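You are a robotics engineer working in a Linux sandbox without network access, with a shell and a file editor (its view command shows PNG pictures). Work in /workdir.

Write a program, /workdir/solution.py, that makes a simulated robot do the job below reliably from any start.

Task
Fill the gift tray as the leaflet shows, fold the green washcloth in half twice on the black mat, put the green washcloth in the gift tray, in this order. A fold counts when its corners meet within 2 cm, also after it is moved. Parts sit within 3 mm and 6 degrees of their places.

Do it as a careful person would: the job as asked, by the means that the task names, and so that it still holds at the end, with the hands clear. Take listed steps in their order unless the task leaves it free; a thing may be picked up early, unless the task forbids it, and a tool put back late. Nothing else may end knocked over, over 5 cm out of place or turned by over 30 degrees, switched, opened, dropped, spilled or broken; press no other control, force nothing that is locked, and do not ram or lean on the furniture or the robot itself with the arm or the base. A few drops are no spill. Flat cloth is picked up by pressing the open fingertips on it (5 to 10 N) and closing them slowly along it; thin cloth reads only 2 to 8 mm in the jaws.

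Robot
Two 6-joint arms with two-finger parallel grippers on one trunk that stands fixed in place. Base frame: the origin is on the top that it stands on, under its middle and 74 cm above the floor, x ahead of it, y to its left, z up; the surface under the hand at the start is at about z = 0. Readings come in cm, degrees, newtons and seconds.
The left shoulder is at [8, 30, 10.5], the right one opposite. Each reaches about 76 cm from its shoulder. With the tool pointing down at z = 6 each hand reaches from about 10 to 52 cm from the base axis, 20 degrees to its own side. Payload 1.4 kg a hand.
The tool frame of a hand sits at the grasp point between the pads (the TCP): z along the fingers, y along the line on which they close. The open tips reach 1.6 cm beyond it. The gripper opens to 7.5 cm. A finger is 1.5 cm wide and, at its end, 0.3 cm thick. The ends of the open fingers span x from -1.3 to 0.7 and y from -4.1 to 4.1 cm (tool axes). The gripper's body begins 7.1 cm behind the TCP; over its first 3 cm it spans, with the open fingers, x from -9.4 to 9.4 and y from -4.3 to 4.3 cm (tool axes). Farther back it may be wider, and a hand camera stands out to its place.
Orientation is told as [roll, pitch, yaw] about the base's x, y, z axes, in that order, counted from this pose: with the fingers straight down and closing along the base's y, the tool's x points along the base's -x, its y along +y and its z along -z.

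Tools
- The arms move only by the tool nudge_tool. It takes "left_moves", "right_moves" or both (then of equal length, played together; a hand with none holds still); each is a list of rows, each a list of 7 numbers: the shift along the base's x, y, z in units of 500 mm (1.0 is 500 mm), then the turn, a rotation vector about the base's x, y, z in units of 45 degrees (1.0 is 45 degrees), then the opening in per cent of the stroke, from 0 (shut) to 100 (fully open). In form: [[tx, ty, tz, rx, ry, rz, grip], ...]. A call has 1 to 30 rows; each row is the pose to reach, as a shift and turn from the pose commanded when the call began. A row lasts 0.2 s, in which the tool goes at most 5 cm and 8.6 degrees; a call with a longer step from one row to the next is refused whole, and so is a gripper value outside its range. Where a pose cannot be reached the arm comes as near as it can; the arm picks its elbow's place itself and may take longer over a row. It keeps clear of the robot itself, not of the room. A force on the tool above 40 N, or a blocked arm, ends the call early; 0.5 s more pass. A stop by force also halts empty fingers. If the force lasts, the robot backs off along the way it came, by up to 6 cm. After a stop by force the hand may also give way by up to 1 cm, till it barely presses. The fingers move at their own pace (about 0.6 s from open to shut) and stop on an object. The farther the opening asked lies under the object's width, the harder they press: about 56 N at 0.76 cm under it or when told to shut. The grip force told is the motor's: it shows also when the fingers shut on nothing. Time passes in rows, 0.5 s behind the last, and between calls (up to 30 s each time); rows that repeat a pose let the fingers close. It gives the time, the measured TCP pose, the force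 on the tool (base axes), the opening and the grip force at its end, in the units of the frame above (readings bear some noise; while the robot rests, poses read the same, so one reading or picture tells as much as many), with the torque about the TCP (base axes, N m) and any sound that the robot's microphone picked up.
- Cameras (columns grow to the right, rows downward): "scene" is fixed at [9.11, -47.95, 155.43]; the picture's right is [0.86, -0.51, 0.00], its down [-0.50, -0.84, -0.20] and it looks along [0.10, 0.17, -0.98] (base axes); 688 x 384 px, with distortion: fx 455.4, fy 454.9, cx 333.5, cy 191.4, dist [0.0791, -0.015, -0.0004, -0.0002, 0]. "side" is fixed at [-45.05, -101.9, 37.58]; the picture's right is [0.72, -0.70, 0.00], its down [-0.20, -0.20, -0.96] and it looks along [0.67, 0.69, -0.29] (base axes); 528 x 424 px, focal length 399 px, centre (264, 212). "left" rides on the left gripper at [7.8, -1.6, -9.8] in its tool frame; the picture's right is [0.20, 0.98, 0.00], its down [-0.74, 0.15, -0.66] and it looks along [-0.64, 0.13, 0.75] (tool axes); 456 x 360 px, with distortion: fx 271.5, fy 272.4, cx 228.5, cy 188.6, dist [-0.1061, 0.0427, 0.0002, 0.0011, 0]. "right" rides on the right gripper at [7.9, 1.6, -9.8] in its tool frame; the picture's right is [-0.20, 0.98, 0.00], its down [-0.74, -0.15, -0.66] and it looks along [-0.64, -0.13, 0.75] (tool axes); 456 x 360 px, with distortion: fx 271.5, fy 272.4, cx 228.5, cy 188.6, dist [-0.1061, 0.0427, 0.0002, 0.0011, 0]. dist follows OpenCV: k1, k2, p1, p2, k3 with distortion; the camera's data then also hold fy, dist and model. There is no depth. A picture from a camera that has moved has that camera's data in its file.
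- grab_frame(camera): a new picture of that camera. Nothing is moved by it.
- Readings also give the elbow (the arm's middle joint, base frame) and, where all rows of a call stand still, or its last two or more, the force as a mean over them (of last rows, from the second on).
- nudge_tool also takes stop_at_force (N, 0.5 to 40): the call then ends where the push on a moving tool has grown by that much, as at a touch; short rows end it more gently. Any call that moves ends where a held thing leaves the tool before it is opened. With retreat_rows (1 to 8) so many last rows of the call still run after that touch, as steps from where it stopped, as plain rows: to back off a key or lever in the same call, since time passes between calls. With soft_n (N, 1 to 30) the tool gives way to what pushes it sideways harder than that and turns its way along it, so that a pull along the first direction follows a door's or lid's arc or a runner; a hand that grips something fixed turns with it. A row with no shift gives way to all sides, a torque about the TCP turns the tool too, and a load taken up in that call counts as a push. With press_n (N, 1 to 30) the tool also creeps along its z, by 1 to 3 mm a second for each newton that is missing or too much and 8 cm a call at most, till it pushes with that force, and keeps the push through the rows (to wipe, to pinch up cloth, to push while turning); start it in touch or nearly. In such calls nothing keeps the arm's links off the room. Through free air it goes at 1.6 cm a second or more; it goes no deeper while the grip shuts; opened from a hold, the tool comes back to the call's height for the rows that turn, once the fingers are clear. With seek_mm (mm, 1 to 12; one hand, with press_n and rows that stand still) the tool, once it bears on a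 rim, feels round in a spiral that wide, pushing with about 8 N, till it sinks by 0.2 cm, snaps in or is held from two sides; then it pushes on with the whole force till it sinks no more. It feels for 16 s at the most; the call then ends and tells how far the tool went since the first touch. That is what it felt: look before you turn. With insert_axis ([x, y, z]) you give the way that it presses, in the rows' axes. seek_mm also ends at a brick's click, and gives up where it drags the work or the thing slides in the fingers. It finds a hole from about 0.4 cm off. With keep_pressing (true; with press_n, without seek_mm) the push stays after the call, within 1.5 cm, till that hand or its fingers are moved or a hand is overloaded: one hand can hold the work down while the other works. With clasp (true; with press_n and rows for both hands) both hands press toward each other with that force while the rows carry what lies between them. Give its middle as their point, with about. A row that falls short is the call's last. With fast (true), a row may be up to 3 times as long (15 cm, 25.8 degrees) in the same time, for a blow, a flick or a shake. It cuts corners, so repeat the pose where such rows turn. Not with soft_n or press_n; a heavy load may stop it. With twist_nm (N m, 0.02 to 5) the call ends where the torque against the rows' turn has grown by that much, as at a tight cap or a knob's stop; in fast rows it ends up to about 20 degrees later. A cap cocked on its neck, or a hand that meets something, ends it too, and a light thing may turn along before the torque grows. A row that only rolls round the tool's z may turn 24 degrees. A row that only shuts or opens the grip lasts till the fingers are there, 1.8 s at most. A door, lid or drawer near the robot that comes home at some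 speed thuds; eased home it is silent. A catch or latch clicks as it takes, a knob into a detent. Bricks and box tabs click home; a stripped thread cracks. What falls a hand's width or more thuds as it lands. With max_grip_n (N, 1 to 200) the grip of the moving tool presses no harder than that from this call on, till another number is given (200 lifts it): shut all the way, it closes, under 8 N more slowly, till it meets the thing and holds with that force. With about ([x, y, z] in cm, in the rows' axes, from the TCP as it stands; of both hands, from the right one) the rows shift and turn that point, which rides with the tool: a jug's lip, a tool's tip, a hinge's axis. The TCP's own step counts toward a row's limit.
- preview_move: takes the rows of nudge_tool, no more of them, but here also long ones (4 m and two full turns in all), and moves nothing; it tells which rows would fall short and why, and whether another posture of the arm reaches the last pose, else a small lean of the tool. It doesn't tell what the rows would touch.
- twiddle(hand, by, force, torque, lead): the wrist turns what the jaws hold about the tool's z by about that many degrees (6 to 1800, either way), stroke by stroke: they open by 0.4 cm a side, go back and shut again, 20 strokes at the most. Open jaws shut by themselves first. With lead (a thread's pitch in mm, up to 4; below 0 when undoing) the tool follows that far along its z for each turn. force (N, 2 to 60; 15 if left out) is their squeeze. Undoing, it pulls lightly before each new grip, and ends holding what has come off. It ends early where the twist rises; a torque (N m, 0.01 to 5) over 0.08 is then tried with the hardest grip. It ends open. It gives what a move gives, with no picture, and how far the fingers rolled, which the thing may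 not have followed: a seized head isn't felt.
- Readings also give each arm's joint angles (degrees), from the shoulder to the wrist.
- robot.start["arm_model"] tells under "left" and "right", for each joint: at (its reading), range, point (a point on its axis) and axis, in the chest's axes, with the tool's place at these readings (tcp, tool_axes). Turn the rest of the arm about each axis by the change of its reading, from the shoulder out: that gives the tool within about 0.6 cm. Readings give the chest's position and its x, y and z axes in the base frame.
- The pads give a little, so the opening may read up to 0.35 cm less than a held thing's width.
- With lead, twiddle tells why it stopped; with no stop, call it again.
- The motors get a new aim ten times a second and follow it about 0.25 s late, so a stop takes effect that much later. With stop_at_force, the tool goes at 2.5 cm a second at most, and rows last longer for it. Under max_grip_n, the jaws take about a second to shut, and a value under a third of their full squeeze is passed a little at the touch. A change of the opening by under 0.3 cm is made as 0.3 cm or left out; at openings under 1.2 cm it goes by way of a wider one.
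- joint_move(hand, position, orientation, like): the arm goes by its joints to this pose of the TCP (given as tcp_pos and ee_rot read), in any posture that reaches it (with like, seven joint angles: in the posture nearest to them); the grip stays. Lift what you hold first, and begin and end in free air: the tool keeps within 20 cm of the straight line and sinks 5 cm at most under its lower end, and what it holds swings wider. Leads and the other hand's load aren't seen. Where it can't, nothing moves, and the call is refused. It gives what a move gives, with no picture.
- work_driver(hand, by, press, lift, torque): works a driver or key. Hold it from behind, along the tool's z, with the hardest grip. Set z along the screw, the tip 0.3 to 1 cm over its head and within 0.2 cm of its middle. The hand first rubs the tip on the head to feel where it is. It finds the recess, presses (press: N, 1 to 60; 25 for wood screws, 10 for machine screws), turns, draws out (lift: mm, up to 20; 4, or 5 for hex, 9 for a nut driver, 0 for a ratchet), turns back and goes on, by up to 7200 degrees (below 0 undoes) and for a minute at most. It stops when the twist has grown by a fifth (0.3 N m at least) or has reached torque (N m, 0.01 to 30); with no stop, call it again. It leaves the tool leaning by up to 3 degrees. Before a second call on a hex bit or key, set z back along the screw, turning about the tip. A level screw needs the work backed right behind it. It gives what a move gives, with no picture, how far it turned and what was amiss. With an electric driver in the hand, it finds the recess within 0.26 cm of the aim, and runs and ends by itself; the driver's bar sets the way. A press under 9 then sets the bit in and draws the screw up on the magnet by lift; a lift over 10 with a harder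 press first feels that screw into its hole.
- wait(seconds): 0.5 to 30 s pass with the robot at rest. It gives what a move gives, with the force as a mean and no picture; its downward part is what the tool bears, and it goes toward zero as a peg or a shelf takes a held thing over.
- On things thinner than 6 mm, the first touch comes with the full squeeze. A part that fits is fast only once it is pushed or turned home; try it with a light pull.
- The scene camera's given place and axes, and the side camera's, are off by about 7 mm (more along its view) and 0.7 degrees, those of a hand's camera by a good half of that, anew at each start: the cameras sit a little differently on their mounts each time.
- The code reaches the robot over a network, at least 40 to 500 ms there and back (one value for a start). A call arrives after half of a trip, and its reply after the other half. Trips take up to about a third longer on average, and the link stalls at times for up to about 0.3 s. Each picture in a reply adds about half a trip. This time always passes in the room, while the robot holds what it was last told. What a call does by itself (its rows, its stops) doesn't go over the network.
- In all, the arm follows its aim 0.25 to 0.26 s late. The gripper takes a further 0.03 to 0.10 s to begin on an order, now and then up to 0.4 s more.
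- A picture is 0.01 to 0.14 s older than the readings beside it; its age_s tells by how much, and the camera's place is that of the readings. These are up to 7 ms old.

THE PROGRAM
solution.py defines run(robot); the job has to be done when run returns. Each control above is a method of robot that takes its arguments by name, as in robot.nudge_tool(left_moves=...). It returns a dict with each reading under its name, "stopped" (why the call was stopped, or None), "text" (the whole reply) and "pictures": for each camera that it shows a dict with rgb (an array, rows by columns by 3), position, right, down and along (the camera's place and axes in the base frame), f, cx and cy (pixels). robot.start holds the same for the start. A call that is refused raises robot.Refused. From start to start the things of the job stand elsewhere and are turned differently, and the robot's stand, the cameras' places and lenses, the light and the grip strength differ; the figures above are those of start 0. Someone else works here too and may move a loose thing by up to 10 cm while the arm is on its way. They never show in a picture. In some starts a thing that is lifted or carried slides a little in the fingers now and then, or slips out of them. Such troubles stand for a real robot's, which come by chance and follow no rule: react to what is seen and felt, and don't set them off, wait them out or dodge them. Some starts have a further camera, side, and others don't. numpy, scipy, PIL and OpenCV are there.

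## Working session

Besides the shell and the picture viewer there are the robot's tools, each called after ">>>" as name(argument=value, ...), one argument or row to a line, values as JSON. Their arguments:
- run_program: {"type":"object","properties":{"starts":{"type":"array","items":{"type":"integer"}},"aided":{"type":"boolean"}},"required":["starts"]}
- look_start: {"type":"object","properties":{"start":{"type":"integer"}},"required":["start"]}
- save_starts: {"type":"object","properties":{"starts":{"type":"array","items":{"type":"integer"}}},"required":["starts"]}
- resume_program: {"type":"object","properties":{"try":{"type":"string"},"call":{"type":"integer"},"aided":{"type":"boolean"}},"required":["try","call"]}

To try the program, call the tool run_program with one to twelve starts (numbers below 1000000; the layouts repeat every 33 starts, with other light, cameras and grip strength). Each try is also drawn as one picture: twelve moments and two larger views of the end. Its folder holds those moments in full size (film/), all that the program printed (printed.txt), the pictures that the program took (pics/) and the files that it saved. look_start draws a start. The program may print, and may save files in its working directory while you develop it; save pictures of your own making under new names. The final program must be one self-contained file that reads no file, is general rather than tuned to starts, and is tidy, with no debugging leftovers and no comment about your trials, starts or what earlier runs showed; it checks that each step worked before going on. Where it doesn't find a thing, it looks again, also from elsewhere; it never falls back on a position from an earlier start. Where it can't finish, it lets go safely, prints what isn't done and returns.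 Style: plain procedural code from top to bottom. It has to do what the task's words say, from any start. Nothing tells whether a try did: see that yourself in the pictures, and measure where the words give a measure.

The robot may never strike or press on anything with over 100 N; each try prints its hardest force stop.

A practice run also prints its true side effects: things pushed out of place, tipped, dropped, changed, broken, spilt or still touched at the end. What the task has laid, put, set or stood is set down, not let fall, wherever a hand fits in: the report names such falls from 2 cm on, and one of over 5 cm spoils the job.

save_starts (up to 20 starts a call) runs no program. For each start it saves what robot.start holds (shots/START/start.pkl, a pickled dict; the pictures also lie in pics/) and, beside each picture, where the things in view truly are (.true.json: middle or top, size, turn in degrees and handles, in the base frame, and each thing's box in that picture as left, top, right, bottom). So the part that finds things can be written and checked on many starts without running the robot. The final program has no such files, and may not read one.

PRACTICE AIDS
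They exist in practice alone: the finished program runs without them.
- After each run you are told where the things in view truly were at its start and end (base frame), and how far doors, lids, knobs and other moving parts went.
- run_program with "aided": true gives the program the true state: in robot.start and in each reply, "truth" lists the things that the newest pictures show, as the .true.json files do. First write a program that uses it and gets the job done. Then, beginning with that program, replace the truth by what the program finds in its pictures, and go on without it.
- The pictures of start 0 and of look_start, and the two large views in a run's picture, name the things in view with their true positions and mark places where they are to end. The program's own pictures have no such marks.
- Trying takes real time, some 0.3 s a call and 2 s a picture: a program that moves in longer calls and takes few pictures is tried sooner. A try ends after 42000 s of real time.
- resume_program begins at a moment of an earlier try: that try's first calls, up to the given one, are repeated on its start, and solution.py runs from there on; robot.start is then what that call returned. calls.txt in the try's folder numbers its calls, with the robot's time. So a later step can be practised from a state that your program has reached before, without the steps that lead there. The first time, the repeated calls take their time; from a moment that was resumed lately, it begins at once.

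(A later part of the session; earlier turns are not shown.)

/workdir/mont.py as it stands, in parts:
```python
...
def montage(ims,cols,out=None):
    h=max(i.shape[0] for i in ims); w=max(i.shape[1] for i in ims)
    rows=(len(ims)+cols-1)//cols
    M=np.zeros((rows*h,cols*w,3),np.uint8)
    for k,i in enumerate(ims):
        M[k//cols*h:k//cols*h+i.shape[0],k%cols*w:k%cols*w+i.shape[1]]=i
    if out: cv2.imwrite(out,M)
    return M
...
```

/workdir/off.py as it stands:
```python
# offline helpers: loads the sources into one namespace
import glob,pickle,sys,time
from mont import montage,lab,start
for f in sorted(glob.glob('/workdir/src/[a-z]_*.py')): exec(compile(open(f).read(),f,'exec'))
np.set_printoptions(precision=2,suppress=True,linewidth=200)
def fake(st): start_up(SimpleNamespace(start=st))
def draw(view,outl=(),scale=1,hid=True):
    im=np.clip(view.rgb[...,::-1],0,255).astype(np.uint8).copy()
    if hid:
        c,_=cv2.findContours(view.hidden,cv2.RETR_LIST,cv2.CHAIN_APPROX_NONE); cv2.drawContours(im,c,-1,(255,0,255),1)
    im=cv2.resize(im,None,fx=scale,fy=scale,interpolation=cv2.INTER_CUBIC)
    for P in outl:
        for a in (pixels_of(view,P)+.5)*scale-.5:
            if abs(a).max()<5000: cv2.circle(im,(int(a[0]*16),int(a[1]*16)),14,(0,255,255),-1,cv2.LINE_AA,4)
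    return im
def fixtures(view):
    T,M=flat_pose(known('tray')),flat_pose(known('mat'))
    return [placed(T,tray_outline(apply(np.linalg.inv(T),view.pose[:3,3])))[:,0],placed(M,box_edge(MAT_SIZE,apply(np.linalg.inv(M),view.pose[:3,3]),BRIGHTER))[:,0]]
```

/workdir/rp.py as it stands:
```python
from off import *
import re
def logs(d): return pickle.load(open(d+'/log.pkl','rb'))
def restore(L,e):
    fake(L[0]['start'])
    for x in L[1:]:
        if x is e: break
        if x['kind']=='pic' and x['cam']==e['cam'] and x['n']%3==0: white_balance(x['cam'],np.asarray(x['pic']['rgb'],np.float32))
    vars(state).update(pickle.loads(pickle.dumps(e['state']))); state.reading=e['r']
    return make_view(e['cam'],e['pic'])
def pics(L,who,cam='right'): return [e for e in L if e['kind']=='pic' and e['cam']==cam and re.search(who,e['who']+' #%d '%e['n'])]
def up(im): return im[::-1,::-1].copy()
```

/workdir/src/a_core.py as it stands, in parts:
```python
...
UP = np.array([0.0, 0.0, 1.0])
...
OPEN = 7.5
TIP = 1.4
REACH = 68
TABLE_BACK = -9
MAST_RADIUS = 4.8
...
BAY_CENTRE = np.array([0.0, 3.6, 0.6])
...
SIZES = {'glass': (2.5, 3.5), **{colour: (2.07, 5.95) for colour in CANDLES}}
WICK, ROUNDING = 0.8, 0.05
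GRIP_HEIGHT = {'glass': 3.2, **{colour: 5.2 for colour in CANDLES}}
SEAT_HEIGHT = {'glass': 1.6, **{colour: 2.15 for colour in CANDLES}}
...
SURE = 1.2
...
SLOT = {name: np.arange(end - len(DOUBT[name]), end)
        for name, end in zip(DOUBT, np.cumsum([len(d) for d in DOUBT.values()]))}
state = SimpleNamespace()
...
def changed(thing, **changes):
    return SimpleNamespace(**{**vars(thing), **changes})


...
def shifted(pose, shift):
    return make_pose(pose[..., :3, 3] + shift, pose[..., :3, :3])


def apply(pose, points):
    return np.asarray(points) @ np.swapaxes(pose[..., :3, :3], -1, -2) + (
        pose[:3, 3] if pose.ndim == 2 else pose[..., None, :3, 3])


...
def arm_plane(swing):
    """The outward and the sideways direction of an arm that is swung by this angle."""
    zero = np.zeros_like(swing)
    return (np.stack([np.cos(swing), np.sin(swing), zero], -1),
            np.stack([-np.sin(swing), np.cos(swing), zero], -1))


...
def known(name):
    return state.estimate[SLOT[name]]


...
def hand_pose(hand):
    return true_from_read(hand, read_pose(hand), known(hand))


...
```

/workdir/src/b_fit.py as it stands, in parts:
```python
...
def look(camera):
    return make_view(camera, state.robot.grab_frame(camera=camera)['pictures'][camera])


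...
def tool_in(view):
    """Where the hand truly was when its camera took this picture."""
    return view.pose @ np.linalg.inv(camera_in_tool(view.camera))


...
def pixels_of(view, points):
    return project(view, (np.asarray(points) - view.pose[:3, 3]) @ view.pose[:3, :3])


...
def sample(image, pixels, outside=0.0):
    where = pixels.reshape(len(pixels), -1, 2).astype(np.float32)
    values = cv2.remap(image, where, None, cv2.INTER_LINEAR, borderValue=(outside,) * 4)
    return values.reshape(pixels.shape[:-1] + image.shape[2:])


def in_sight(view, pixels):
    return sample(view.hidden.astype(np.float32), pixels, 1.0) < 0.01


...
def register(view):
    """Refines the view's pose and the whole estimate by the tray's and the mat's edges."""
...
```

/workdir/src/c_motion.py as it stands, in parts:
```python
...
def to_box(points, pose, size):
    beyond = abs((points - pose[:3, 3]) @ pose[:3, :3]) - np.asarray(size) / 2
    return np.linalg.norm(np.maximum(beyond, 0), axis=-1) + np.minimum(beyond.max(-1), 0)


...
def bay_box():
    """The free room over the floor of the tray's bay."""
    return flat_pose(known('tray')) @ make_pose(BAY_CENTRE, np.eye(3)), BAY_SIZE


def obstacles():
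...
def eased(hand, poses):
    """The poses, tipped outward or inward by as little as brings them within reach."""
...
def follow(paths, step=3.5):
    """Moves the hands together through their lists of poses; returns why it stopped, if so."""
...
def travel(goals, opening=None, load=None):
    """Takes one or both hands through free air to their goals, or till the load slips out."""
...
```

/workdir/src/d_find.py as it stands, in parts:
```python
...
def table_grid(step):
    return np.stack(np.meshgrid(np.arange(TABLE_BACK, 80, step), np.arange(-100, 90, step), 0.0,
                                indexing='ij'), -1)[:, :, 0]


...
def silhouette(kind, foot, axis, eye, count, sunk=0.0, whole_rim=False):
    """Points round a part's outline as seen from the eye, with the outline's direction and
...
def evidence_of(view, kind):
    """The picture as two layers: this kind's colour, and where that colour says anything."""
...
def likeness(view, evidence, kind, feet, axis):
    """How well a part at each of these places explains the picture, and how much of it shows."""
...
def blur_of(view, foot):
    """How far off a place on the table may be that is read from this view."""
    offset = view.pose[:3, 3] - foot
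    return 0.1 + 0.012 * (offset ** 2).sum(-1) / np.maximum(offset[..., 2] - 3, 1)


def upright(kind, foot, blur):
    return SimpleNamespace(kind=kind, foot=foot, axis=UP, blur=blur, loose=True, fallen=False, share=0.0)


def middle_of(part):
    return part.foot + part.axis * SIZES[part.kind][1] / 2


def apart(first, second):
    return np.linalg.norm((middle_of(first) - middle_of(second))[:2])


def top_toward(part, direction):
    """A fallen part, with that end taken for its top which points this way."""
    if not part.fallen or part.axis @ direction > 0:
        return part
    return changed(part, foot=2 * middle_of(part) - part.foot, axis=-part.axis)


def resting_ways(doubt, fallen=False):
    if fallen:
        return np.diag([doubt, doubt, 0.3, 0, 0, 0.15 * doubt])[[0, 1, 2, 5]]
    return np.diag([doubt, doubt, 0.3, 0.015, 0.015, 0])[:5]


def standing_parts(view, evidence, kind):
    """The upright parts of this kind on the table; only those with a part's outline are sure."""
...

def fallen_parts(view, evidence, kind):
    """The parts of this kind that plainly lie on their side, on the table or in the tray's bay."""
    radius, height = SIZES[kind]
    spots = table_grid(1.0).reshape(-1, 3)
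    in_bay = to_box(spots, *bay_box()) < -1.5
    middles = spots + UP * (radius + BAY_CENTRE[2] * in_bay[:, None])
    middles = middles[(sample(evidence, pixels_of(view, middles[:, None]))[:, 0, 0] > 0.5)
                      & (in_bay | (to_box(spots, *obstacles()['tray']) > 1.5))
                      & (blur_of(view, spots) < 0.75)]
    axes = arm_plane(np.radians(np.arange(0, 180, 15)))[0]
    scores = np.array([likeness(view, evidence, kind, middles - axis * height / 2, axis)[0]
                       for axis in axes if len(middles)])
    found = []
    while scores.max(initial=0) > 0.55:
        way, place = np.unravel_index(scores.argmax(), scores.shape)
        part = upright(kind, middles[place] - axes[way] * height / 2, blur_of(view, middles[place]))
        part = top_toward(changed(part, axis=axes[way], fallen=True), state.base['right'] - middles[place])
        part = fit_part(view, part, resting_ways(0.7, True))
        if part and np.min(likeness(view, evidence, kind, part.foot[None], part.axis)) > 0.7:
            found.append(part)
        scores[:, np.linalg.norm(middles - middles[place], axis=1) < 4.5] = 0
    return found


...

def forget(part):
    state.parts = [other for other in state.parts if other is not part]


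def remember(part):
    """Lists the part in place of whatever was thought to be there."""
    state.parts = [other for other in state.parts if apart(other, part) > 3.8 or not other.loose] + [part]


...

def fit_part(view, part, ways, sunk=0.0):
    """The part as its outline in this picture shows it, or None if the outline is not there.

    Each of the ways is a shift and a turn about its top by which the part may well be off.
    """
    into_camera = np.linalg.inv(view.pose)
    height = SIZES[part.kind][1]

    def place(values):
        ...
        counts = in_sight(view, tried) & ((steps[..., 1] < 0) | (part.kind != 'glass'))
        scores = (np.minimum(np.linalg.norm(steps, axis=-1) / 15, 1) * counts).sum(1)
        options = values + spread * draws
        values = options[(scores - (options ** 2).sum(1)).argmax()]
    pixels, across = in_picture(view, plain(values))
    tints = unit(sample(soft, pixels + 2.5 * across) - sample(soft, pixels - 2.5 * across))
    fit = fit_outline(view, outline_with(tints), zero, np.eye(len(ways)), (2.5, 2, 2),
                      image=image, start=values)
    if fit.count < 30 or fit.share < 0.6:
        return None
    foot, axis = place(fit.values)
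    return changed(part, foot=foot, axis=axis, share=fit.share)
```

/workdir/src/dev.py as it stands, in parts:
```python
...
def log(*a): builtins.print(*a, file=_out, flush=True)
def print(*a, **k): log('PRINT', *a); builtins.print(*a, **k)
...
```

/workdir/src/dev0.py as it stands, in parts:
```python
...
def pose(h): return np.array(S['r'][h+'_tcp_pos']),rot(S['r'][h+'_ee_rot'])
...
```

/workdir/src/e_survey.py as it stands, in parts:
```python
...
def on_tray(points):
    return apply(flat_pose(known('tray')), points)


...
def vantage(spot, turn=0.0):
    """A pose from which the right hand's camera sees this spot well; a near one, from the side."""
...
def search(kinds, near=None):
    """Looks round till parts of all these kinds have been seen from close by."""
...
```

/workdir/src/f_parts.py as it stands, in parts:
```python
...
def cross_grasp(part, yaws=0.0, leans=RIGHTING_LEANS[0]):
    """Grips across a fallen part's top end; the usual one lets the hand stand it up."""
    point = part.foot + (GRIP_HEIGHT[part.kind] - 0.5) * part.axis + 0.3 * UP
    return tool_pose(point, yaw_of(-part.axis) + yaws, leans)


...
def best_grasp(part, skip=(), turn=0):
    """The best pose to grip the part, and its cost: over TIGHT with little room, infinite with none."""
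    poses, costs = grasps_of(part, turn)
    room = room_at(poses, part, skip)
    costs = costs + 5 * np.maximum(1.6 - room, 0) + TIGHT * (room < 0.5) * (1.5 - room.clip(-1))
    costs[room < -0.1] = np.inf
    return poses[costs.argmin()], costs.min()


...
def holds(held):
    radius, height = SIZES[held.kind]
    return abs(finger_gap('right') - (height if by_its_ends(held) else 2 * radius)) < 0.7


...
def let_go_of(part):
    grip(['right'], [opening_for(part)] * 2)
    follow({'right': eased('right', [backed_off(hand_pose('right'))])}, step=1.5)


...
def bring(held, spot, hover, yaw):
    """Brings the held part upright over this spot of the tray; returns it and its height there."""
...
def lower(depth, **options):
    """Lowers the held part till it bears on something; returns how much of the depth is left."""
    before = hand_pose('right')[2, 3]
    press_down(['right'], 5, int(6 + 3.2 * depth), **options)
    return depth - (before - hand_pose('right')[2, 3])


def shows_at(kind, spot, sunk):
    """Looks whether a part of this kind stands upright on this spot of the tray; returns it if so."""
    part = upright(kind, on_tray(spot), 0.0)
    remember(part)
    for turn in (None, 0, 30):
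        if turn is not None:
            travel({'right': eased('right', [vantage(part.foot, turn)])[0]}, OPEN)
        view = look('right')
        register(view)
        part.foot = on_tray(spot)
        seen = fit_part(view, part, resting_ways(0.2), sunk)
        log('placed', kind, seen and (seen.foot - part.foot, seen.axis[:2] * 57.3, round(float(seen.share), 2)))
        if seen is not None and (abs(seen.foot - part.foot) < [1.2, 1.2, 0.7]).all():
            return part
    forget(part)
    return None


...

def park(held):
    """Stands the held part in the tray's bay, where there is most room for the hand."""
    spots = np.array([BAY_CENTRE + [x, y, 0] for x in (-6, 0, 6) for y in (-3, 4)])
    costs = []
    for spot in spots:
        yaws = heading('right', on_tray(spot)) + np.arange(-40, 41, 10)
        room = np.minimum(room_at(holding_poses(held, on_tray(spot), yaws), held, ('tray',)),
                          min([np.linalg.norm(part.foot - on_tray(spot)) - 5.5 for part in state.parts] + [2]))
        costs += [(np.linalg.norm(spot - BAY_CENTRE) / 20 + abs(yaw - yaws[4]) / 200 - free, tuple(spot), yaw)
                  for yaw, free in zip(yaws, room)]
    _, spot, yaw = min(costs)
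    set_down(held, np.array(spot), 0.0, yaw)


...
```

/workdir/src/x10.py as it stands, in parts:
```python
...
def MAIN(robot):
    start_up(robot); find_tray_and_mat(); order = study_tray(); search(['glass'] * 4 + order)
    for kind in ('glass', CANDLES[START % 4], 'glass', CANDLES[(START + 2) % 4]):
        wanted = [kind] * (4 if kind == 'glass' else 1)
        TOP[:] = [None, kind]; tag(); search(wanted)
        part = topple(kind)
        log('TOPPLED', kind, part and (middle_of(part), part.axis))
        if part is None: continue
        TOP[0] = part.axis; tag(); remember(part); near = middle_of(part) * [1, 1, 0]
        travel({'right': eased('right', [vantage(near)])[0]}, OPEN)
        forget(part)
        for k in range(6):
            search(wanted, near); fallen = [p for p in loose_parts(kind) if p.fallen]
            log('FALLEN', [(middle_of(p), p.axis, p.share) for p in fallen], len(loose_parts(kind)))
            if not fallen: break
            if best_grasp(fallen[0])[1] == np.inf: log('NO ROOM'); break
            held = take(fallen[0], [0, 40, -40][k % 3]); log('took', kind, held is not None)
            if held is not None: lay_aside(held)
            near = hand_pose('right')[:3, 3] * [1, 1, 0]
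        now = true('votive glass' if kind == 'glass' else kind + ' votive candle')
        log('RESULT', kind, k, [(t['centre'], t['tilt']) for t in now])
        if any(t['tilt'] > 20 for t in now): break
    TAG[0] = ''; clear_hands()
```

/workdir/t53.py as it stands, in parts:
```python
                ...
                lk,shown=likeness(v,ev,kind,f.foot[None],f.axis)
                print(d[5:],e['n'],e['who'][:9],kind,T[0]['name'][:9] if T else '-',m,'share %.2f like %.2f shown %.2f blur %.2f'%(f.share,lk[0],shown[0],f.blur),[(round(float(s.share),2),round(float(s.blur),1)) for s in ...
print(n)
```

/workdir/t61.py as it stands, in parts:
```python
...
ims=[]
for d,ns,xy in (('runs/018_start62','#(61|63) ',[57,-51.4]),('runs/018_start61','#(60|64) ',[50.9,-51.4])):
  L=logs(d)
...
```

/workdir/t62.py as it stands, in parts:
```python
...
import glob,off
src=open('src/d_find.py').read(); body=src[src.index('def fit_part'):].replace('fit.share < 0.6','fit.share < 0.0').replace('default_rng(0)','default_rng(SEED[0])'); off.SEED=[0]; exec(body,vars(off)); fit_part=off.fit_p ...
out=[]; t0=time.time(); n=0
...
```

```bash
cd /workdir && cat > t63.py <<'E'
from rp import *
import glob,off
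src=open('src/d_find.py').read(); body=src[src.index('def fit_part'):].replace('fit.share < 0.6','fit.share < 0.0'); exec(body,vars(off)); fit_part=off.fit_part
ims=[]
for d,n in (('015_start25',72),('015_start30',56),('018_start23',128),('018_start23',136),('018_start61',60)):
    L=logs('runs/'+d); e=pics(L,'#%d '%n)[0]
    for q in e['state']['parts']+[s for s in e['state']['seated'] if s]: q.fallen=getattr(q,'fallen',False); q.share=0
    v=restore(L,e); register(v); tcp=apply(tool_in(v),[0,0,4.5]); p=min(state.parts,key=lambda p:np.linalg.norm(p.foot[:2]-tcp[:2])); s=fit_part(v,p,resting_ways(.5+p.blur))
    print(d,n,p.foot,p.blur,s.foot,s.share,[(t['centre'],t['tilt']) for t in e['truth'] if t['name']=='votive glass'],known('tray'))
    im=draw(v,[silhouette('glass',q.foot,q.axis,v.pose[:3,3],30,0,True)[0] for q in [s]],2,False); c=(pixels_of(v,middle_of(p))*2).astype(int)
    ims.append(lab(up(im[max(c[1]-150,0):c[1]+150,max(c[0]-160,0):c[0]+160]),e['n']))
cv2.imwrite('v/a.png',montage(ims,5))
E
python3 t63.py; grep -n "took\|held thing\|lay_aside\|inspected\|uneven\|close_in \|placed" runs/018_start23/out.txt | sed -n 6,32p | cut -c1-150
```

```text
015_start25 72 [ 60.93 -57.36   0.  ] 0.7612667686534913 [ 60.61 -57.32   0.33] 0.6583333333333333 [([37.8, -42.3, 3.4], 0), ([25.9, -42.5, 3.4], 0), ([31.7, -42.5, 3.4], 0), ([59.4, -57.9, 1.8], 0)] [ 29.38 -31.82   0.  ]
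015_start30 56 [ 30.75 -69.     0.  ] 0.4736458506906752 [ 31.41 -70.78   0.34] 0.2916666666666667 [([37.8, -42.2, 3.4], 0), ([40.9, -67.8, 1.8], 0), ([41.2, -59.8, 1.8], 0), ([32.3, -68.2, 1.8], 0)] [ 27.06 -31.73  -0.  ]
018_start23 128 [ 12.5  -67.12   0.  ] 0.575581155174408 [ 12.67 -67.31  -0.14] 0.43333333333333335 [([31.9, -42.2, 3.4], 0), ([13.2, -66.4, 2.5], 90), ([37.8, -42.2, 3.4], 0), ([25.9, -42.3, 3.4], 0)] [ 28.07 -31.78   0.  ]
018_start23 136 [ 12.5  -67.12   0.  ] 0.5774926663131963 [ 12.62 -67.38  -0.07] 0.38333333333333336 [([31.9, -42.2, 3.4], 0), ([13.2, -66.4, 2.5], 90), ([37.8, -42.2, 3.4], 0), ([25.9, -42.3, 3.4], 0)] [ 28.06 -31.79   0.  ]
018_start61 60 [ 51.62 -50.88   0.  ] 0.5965815283063696 [ 51.56 -51.45  -0.09] 0.575 [([31.7, -42.4, 3.4], 0), ([25.8, -42.5, 3.4], 0), ([37.8, -42.4, 3.4], 0), ([50.9, -51.4, 1.8], 0)] [ 29.21 -32.23  -0.  ]
81:placed glass (array([0.11, 0.09, 0.05]), array([ 0.66, -0.19]), 0.65)
84:close_in glass [ 43.86 -50.93   0.  ] [-0.37 -0.13  0.18] 0.99
91:took glass True
92:#65 t=117.1 16r 6s  | r [43.97, -51.73, 11.07] [-0.1, -8.1, -30.7] F[-6.9, 3.3, -2.6] g2.64 stopped in row 5 (right hand): the held thing left the 
101:close_in glass [ 51.5  -58.38   0.  ] [-0.29 -0.16  0.15] 0.75
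106:took glass True
124:placed glass (array([ 0.21, -0.17, -0.04]), array([0.82, 0.05]), 0.87)
127:close_in glass [ 28.18 -31.17   0.6 ] [ 0.09 -0.11 -0.03] 0.95
132:took glass True
159:placed glass None
162:placed glass (array([-0.07,  0.08,  0.13]), array([0.4 , 0.48]), 0.72)
165:inspected (array([-0.08,  0.17,  0.21]), array([-0.95, -0.3 ,  0.  ]), np.float64(0.75))
166:uneven glass 0.479 of 0.52 facing 0.71
170:took glass True
171:lay_aside glass ends False [ 12.69 -66.88   4.23] -1.6130672145898504
189:took glass False
198:took glass False
213:inspected (array([0.05, 0.15, 0.37]), array([-0.,  1.,  0.]), np.float64(0.8555555555555555))
214:uneven glass 0.874 of 0.52 facing 0.72
221:took glass True
222:lay_aside glass across True [ 12.92 -61.89   3.27] -2.935411861009191
234:close_in glass [ 13.88 -62.5    0.  ] [-0.15  0.59  0.14] 1.00
239:took glass True
266:placed glass None
269:placed glass (array([-0.03,  0.06,  0.27]), array([ 1.12, -0.47]), 0.68)
272:close_in blue [ 21.88 -51.5    0.  ] [-0.2   0.22 -0.05] 1.00
277:took blue True
```

View /workdir/v/a.png

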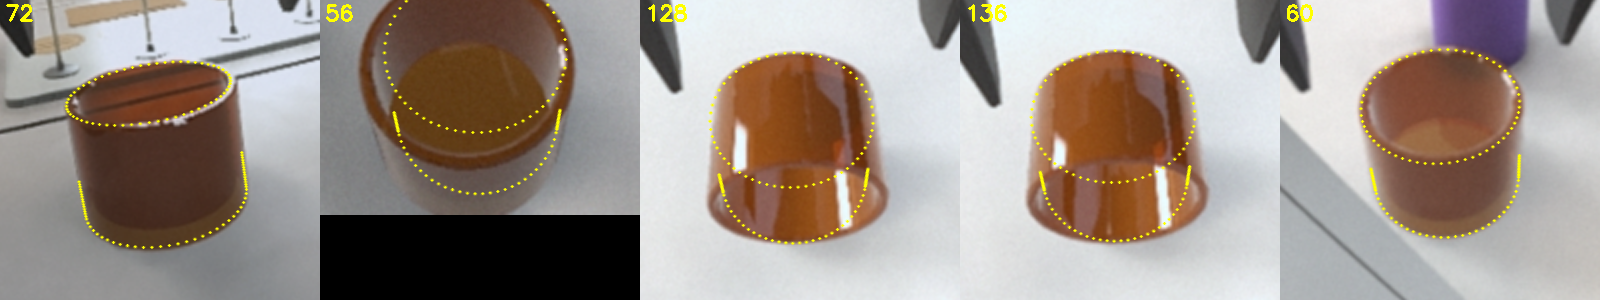

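```bash
cd /workdir && cat > t64.py <<'E'
from rp import *
import glob,off
L=logs('runs/018_start23'); ims=[]
for e in pics(L,'#(12[4-9]|13[0-9]|14[0-2]) '):
    v=restore(L,e); register(v); ev=evidence_of(v,'glass'); T=np.array([12.5,-66.6,2.5])
    st=[p for p in standing_parts(v,ev,'glass') if np.linalg.norm(p.foot[:2]-T[:2])<4]; fl=fallen_parts(v,ev,'glass')
    part=changed(upright('glass',T-[0,1.75,0],0),axis=np.array([0,1.,0]),fallen=True); s=fit_part(v,part,resting_ways(.7,True))
    print(e['n'],e['who'][:22],'st',[(round(p.blur,2),round(p.share,2),likeness(v,ev,'glass',p.foot[None],UP)[0]) for p in st],'fl',[(p.axis,round(p.share,2)) for p in fl],'direct',s and (middle_of(s),s.axis,round(s.share,2),np.ravel(likeness(v,ev,'glass',s.foot[None],s.axis))),'blur %.2f'%blur_of(v,T*[1,1,0]))
    c=(pixels_of(v,T)*2).astype(int)
    if 0<c[0]<900 and 0<c[1]<720:
        im=draw(v,[silhouette('glass',q.foot,q.axis,v.pose[:3,3],30,0,not q.fallen)[0] for q in ([s] if s else [])],2,True)
        ims.append(lab(up(im[max(c[1]-120,0):c[1]+120,max(c[0]-120,0):c[0]+120]),e['n']))
cv2.imwrite('v/a.png',montage(ims,7))
E
python3 t64.py
```

```text
124 look_from<search<seat st [] fl [] direct None blur 1.35
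126 look_from<search<seat st [(np.float64(0.58), np.float64(0.62), array([0.91], dtype=float32))] fl [] direct (array([ 12.45, -66.85,   2.19]), array([0.01, 1.  , 0.  ]), np.float64(0.99), array([0.91, 1.  ], dtype=float32)) blur 0.57
128 close_in<take<seat st [(1.2, 0.0, array([0.77], dtype=float32))] fl [] direct (array([ 12.6 , -66.53,   2.47]), array([0.01, 1.  , 0.  ]), np.float64(0.94), array([0.91, 1.  ], dtype=float32)) blur 0.41
130 look_from<search<seat st [(1.2, 0.0, array([0.89], dtype=float32))] fl [] direct (array([ 12.61, -66.7 ,   2.28]), array([0.01, 1.  , 0.  ]), np.float64(1.0), array([0.91, 1.  ], dtype=float32)) blur 0.50
132 look_from<search<seat st [] fl [] direct None blur 1.35
134 look_from<search<seat st [(np.float64(0.58), np.float64(0.6), array([0.88], dtype=float32))] fl [] direct (array([ 12.45, -66.85,   2.22]), array([0.01, 1.  , 0.  ]), np.float64(1.0), array([0.91, 1.  ], dtype=float32)) blur 0.57
136 close_in<take<seat st [(1.2, 0.0, array([0.73], dtype=float32))] fl [] direct (array([ 12.6 , -66.56,   2.49]), array([0.01, 1.  , 0.  ]), np.float64(0.91), array([0.9, 1. ], dtype=float32)) blur 0.42
138 look_from<search<seat st [(1.2, 0.0, array([0.88], dtype=float32))] fl [] direct (array([ 12.58, -66.71,   2.2 ]), array([0.01, 1.  , 0.  ]), np.float64(1.0), array([0.91, 1.  ], dtype=float32)) blur 0.51
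140 look_from<search<seat st [] fl [] direct None blur 1.34
142 look_from<search<seat st [(1.2, 0.0, array([0.91], dtype=float32))] fl [] direct (array([ 12.41, -66.84,   2.2 ]), array([0.01, 1.  , 0.  ]), np.float64(0.96), array([0.91, 1.  ], dtype=float32)) blur 0.57
```

View /workdir/v/a.png

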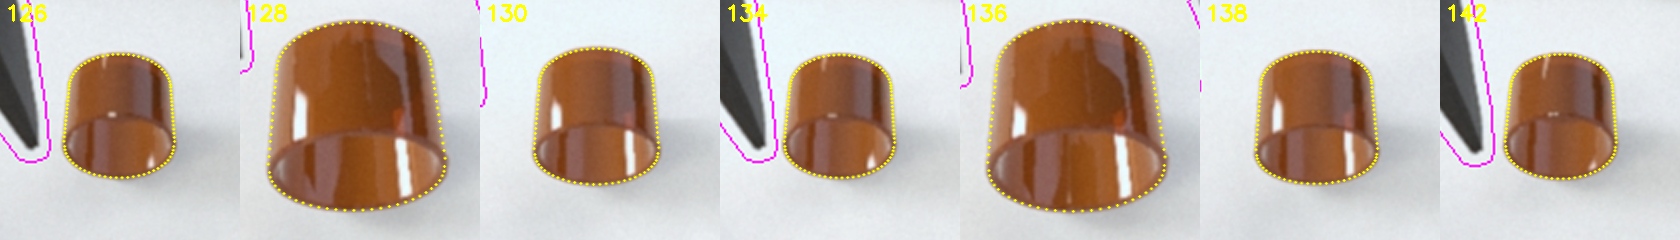

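```bash
cd /workdir && python3 - <<'E'
p='src/d_find.py'; s=open(p).read()
a=s.index('def fallen_parts('); b=s.index('def forget(')
s=s[:a]+'''def fallen_parts(view, evidence, kind, standing):
    """The parts of this kind that plainly lie on their side, on the table or in the tray's bay."""
    radius, height = SIZES[kind]
    spots = table_grid(1.0).reshape(-1, 3)
    in_bay = to_box(spots, *bay_box()) < -1.5
    middles = spots + UP * (radius + BAY_CENTRE[2] * in_bay[:, None])
    likely = ((sample(evidence, pixels_of(view, middles[:, None]))[:, 0, 0] > 0.5)
              & (in_bay | (to_box(spots, *obstacles()['tray']) > 1.5)) & (blur_of(view, spots) < 0.75))
    for part in standing:
        likely &= (part.share < 0.85) | (np.linalg.norm(spots - part.foot, axis=1) > 3.8)
    middles, axes = middles[likely], arm_plane(np.radians(np.arange(0, 180, 15)))[0]
    scores = np.array([likeness(view, evidence, kind, middles - axis * height / 2, axis)[0]
                       for axis in axes if len(middles)])
    found = []
    while scores.max(initial=0) > 0.55:
        close = np.linalg.norm(middles - middles[scores.max(0).argmax()], axis=1) < 4.5
        fits = [fit_part(view, lying(view, kind, middles[row.argmax()], axis), resting_ways(0.7, True))
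                for axis, row in zip(axes, scores * close) if row.max() > scores.max() - 0.12]
        fits = [part for part in fits if part and part.share > 0.7
                and np.min(likeness(view, evidence, kind, part.foot[None], part.axis)) > 0.7]
        found += sorted(fits, key=lambda part: part.share)[-1:]
        scores[:, close] = 0
    return found


def parts_in(view, evidence, kind):
    """The parts of this kind, each standing or lying as its outline fits better."""
    standing = standing_parts(view, evidence, kind)
    fallen = [part for part in fallen_parts(view, evidence, kind, standing)
              if all(apart(part, other) > 3.8 or part.share > other.share + 0.1 for other in standing)]
    return fallen + [part for part in standing if all(apart(part, other) > 3.8 for other in fallen)]


'''+s[b:]
s=s.replace('''def middle_of(part):''','''def lying(view, kind, middle, axis):
    """A fallen part; until its ends are told apart, its top is taken to face the arm."""
    part = upright(kind, middle - axis * SIZES[kind][1] / 2, blur_of(view, middle))
    return top_toward(changed(part, axis=axis, fallen=True), state.base['right'] - middle)


def middle_of(part):''')
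open(p,'w').write(s)
E
cat > t65.py <<'E'
# scores parts_in against truth on logged pictures: python3 t65.py RUNGLOB
from rp import *
import glob,collections
C=collections.Counter(); t0=time.time()
for d in sorted(sum([glob.glob('runs/%s_*'%r) for r in sys.argv[1:]],[])):
    L=logs(d); dy=30*(int(d.split('start')[1])%33 in(13,19,24))
    for e in pics(L,'^look_from<(search|close_in_on)|^close_in<'):
        for q in e['state']['parts']+[s for s in e['state']['seated'] if s]: q.fallen=getattr(q,'fallen',False); q.share=0
        v=restore(L,e); register(v); o=known('tray')[:2]-[28.8,-32+dy]; C['pics']+=1
        for kind in SIZES:
            T=[(np.r_[np.array(t['centre'][:2])+o,t['centre'][2]],t['tilt']) for t in e['truth'] if 'votive' in t['name'] and kind in t['name']]
            ev=evidence_of(v,kind); P=parts_in(v,ev,kind)
            for p in P:
                m=[t for c,t in T if np.linalg.norm(c[:2]-middle_of(p)[:2])<2.5]
                if p.fallen and not(m and m[0]>45): C['false fallen']+=1; print(d[5:],e['n'],'FALSE FALLEN',kind,middle_of(p),'%.2f'%p.share,m,flush=True)
                elif p.fallen: C['true fallen']+=1
                elif p.blur<SURE and m and m[0]>45: C['false standing']+=1; print(d[5:],e['n'],'FALSE STANDING',kind,p.foot,'%.2f %.2f'%(p.share,p.blur),flush=True)
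            for c,t in T:
                px=pixels_of(v,(c+2*np.r_[np.eye(3),-np.eye(3)])[None])
                if t>45 and blur_of(v,c*[1,1,0])<.7 and in_sight(v,px).all() and not any(p.fallen and np.linalg.norm(c[:2]-middle_of(p)[:2])<2.5 for p in P): C['missed']+=1; print(d[5:],e['n'],'MISSED',kind,c,e['who'][:25],flush=True)
print(C,time.time()-t0)
E
(timeout 570 python3 t65.py 017 > o1.txt &) ; timeout 570 python3 t65.py 018 > o2.txt; sleep 1; cat o1.txt o2.txt
```

```text
017_start44 121 MISSED glass [ 13.86 -54.86   2.5 ] look_from<close_in_on_fal
017_start47 41 MISSED glass [  5.24 -51.41   2.5 ] look_from<close_in_on_fal
017_start47 95 FALSE FALLEN glass [ 21.22 -52.16   2.42] 0.76 [0]
017_start48 38 MISSED glass [ 17.98 -52.9    2.5 ] look_from<search<MAIN
017_start50 101 MISSED cream [  3.81 -67.2    2.1 ] look_from<close_in_on_fal
018_start23 120 MISSED glass [ 12.46 -66.27   2.5 ] look_from<search<seat
Counter({'pics': 280, 'true fallen': 14, 'missed': 1}) 203.18138527870178
```

```bash
cd /workdir && sleep 100; tail -n 4 o1.txt; python3 - <<'E'
p='src/a_core.py'; s=open(p).read()
s=s.replace("GRIP_HEIGHT = {'glass': 3.2,","GRIP_HEIGHT = {'glass': 3.4,")
open(p,'w').write(s)
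p='src/f_parts.py'; s=open(p).read()
s=s.replace("(GRIP_HEIGHT[part.kind] - 0.5) * part.axis","(GRIP_HEIGHT[part.kind] - 0.6) * part.axis")
s=s.replace("costs[room < -0.1] = np.inf","costs[room < -0.6] = np.inf")
a=s.index('def shows_at('); b=s.index('def park(')
s=s[:a]+'''def shows_at(part, spot, sunk):
    """Looks whether the part stands upright on this spot of the tray."""
    for turn in (None, 0, 30):
        if turn is not None:
            travel({'right': eased('right', [vantage(part.foot, turn)])[0]}, OPEN)
        view = look('right')
        register(view)
        part.foot = on_tray(spot)
        seen = fit_part(view, part, resting_ways(0.2), sunk)
        log('placed', part.kind, seen and (seen.foot - part.foot, seen.axis[:2] * 57.3, round(float(seen.share), 2)))
        if seen is not None and (abs(seen.foot - part.foot) < [1.2, 1.2, 0.7]).all():
            return True
    return False


def set_down(held, spot, sunk, yaw):
    """Stands the held part on this spot of the tray, so far below a rim; returns it if it is there.

    A glass hardly shows against the wood, so it also counts if it was felt to sink home.
    """
    for attempt in range(4):
        brought = bring(held, spot, sunk + 0.5, yaw)
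        if brought is None:
            break
        held, depth = brought
        left = lower(depth)
        log('lowered', held.kind, 'depth %.2f left %.2f' % (depth, left))
        if left > 0.6 and attempt:
            left = lower(left, seek_mm=4)
            log('sought', 'left %.2f' % left)
        state.doubt[SLOT['tray'], SLOT['tray']] += np.square([0.15, 0.15, 0.007])
        if left < 0.6 or not sunk:
            break
    else:
        park(held)
        return None
    felt_home, part = holds(held) and held.kind == 'glass', upright(held.kind, on_tray(spot), 0.0)
    if holds(held) and ((FINGER_ENDS - held.foot) @ held.axis).min() < sunk + 0.3:
        follow({'right': [shifted(hand_pose('right'), 0.4 * UP)]})
        log('eased off')
    over_spot = np.linalg.norm((hand_pose('right')[:3, 3] - part.foot)[:2]) < 4
    let_go_of(held)
    if over_spot:
        remember(part)
        if shows_at(part, spot, sunk) or felt_home:
            return part
        forget(part)
    return None


'''+s[b:]
open(p,'w').write(s)
p='src/a_core.py'; s=open(p).read()
s=s.replace("TIP = 1.4\n","TIP = 1.4\nFINGER_ENDS = np.array([[-0.7, 0.0, TIP], [0.7, 0.0, TIP]])\n")
open(p,'w').write(s)
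E
grep -n "SLIP\|held thing left" runs/018_*/out.txt | cut -c1-120 | head -30
```

```text
017_start50 101 MISSED cream [  3.81 -67.2    2.1 ] look_from<close_in_on_fal
017_start51 74 MISSED pink [ 49.18 -50.33   2.1 ] look_from<close_in_on_fal
017_start53 48 MISSED glass [  3.43 -52.53   2.5 ] look_from<close_in_on_fal
017_start53 124 MISSED glass [  2.73 -57.51   2.5 ] look_from<close_in_on_fal
runs/018_start23/out.txt:92:#65 t=117.1 16r 6s  | r [43.97, -51.73, 11.07] [-0.1, -8.1, -30.7] F[-6.9, 3.3, -2.6] g2.64 
runs/018_start26/out.txt:217:#137 t=221.4 17r 12s  | r [23.7, -45.85, 12.44] [0.3, -2.0, -20.3] F[0.3, 0.1, 0.4] g0.72 s
runs/018_start56/out.txt:202:#128 t=210.3 22r 9s  | r [38.3, -61.18, 18.38] [0.1, -25.8, -43.5] F[5.8, -4.6, 3.1] g1.39 
runs/018_start60/out.txt:92:#68 t=112.0 22r 10s  | r [11.7, -58.83, 11.02] [-0.9, -5.6, -65.7] F[-0.3, 0.6, -0.9] g0.38 
runs/018_start60/out.txt:171:#117 t=195.1 16r 6s  | r [22.66, -56.1, 14.06] [-1.1, -5.9, -48.1] F[-3.3, 4.3, -3.0] g1.05
```

```bash
cd /workdir && tail -n 2 o1.txt; for s in 55 56 57 58; do grep SEEN runs/018_start$s/out.txt | sed 's/.*TRUE//' | cut -c1-130; done; ls runs/018_start58 runs/018_start58/film; cat src/x8.py | cut -c1-200 | head -80
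```

```text
017_start57 44 FALSE STANDING glass [ 16.   -25.62   0.  ] 0.83 0.50
Counter({'pics': 303, 'true fallen': 119, 'missed': 7, 'false fallen': 1, 'false standing': 1}) 330.54707193374634
 [[14.9, 15.6, 0.6], [15.6, -12.5, 0.6], [44.0, -12.3, 0.6], [43.3, 15.8, 0.6]] f1 28.4 28.4 all 40.3
 [[15.4, 15.7, 0.6], [15.9, -12.5, 0.6], [16.3, -12.9, 1.4], [15.5, 14.5, 2.0]] f1 1.2 0.6 all 28.6
 [[16.2, -12.9, 2.7], [15.9, -12.5, 0.6], [16.0, -13.0, 1.2], [15.6, -13.4, 1.7]] f1 0.8 0.5 all 0.9
 [[23.1, -34.9, 3.2], [23.4, -34.2, 0.9], [23.6, -35.2, 1.1], [23.3, -35.4, 1.6]] f1 0.5 1.0 all 1.2
 [[14.9, 15.6, 0.6], [15.6, -12.5, 0.6], [44.0, -12.3, 0.6], [43.3, 15.8, 0.6]] f1 28.4 28.4 all 40.3
 [[15.4, 15.7, 0.6], [16.0, -12.5, 0.6], [16.0, -12.7, 1.9], [15.5, 14.8, 2.0]] f1 0.9 0.2 all 28.4
 [[16.1, -12.4, 3.3], [16.0, -12.5, 0.6], [15.8, -12.6, 1.2], [15.9, -13.5, 1.7]] f1 1.1 0.2 all 1.1
 [[22.9, -34.5, 3.7], [23.3, -34.6, 0.9], [22.9, -34.5, 1.9], [23.4, -35.3, 2.1]] f1 0.9 0.4 all 0.9
 [[15.0, 44.4, 0.6], [16.2, 16.3, 0.6], [44.5, 17.1, 0.6], [43.4, 45.2, 0.6]] f1 28.4 28.3 all 40.2
 [[15.4, 44.5, 0.6], [16.7, 16.4, 0.6], [17.3, 16.8, 2.1], [14.9, 43.3, 1.9]] f1 1.3 0.7 all 28.1
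 [[17.1, 17.1, 2.6], [16.7, 16.4, 0.6], [17.0, 16.6, 1.2], [16.4, 15.9, 1.5]] f1 1.4 0.4 all 1.4
 [[24.1, -3.9, 3.2], [24.3, -4.4, 0.9], [24.2, -4.1, 1.5], [23.8, -5.2, 1.6]] f1 1.3 0.3 all 1.3
 [[14.9, 15.6, 0.6], [15.6, -12.5, 0.6], [44.0, -12.3, 0.6], [43.3, 15.8, 0.6]] f1 28.4 28.4 all 40.3
 [[15.3, 15.7, 0.6], [15.9, -12.5, 0.6], [16.1, -12.8, 1.9], [15.3, 14.9, 1.9]] f1 0.8 0.4 all 28.5
 [[16.2, -12.7, 3.3], [15.9, -12.6, 0.6], [15.8, -13.0, 1.2], [15.9, -13.5, 1.7]] f1 0.9 0.4 all 0.9
 [[23.0, -34.2, 3.6], [23.5, -33.9, 0.9], [23.1, -34.6, 1.3], [23.2, -34.8, 1.8]] f1 0.6 0.8 all 0.9
runs/018_start58:
calls.txt
film
film.png
log.pkl
out.txt
pics
printed.txt
solution.py

runs/018_start58/film:
00_0s.png
01_27s.png
02_47s.png
03_71s.png
04_99s.png
05_129s.png
06_157s.png
07_208s.png
08_262s.png
09_327s.png
10_386s.png
11_482s.png
ORDER = [10, 11, 13, 19, 24, 3, 14, 15, 16, 17, 18, 20]
def own(): return np.array(true('green washcloth')[0]['own_corners'])
def rel(c): return (c[[0, 2, 3]] - c[1])[:, :2].ravel().round(1)
def wipe(hand, point, way, length, force):
    yaw = np.degrees(np.arctan2(way[1], way[0])) + 90
    travel({hand: eased(hand, [tool_pose(point + (TIP + 2) * UP, yaw, 5)])[0]}, 0.0); view = look(hand); register(view); a = own()
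    follow({hand: [aim(view, tool_pose(point + (TIP + .6) * UP, yaw, 5))]}); press_down([hand], force, 6); p = tips_of(hand)
    nudge({hand: rows_for(np.eye(4), make_pose(np.linspace(0, length, 7)[1:, None] * way, np.eye(3)), 0.0)}, press_n=force, insert_axis=DOWN); q = tips_of(hand)
    follow({hand: eased(hand, [shifted(hand_pose(hand), 7 * UP)])}, step=2); look(hand)
    log('WIPE', force, 'z %.1f' % p[2], 'went', (q - p).round(1), 'moved', (own() - a)[:, :2].ravel().round(1))
def MAIN(robot):
    n = ORDER.index(START)
    vars(PINCHES[2]).update([dict(lead=0, depth=4.3), dict(lead=-.1, depth=4.3), dict(lead=0, depth=3.6), dict(lead=0, depth=5.1)][n % 4])
    vars(PINCHES[4]).update([dict(), dict(lead=0), dict(lead=0.05, force=4, depth=5.2, tilt=22)][n % 3])
    log('VARIANT f2', n % 4, 'tr', n % 3)
    start_up(robot)
    try:
        find_tray_and_mat(); fill_tray()
    except GiveUp as reason: print('not done:', reason)
    except Exception: log(traceback.format_exc())
    corners = put_in_tray(second_fold(first_fold(see_cloth(on_mat(CORNER_SIGNS * CLOTH_SIZE / 2 + UP * MAT_SIZE[2]), 1))))
    ahead, left = axes_of(corners); hand = nearest_hand(corners[1]); work_alone(hand)
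    wipe(hand, corners[1] * [1, 1, 0] + 3 * ahead + (4, 7)[n // 2 % 2] * left + 2.8 * UP, -left, 1.5, (2, 5)[n % 2])
    rest(SIDE); look('scene')
```

```bash
cd /workdir && cat > t66.py <<'E'
from rp import *
L=logs('runs/018_start58'); ims=[]
E_=[e for e in L if e['kind']=='pic' and re.search('hover|dev_look|find_corner|fold_over',e['who'])]
for e in E_: print(e['n'],e['cam'],e['who'][:40],end=' | ')
sel=[e for e in E_ if re.search('hover',e['who'])][2:]+[e for e in E_ if 'find_corner' in e['who']][4:]
for e in sel: ims.append(lab(e['pic']['rgb'][::-1,::-1,::-1].copy(),'%d %s'%(e['n'],e['cam'])))
cv2.imwrite('v/a.png',cv2.resize(montage(ims,5),None,fx=.85,fy=.85))
E
python3 t66.py
```

```text
181 left look_from<look_down_on<find_corner | 183 left look_from<look_down_on<find_corner | 186 right look_from<look_down_on<find_corner | 188 right look_from<look_down_on<find_corner | 190 left hover<take_cloth<first_fold | 191 right hover<take_cloth<first_fold | 199 left fold_over<first_fold<run | 200 right fold_over<first_fold<run | 207 left look_from<look_down_on<find_corner | 209 left look_from<look_down_on<find_corner | 212 right look_from<look_down_on<find_corner | 214 right look_from<look_down_on<find_corner | 217 left hover<take_cloth<second_fold | 222 left fold_over<second_fold<run | 228 left look_from<look_down_on<find_corner | 230 left look_from<look_down_on<find_corner | 233 right look_from<look_down_on<find_corner | 235 right look_from<look_down_on<find_corner | 237 right hover<take_cloth<put_in_tray | 245 right dev_look<lay_in_bay<put_in_tray | 247 right dev_look<spread_out<lay_in_bay | 250 right look_from<look_down_on<find_corner | 252 right look_from<look_down_on<find_corner | 254 right look_from<look_down_on<find_corner | 256 right look_from<look_down_on<find_corner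 | 
```

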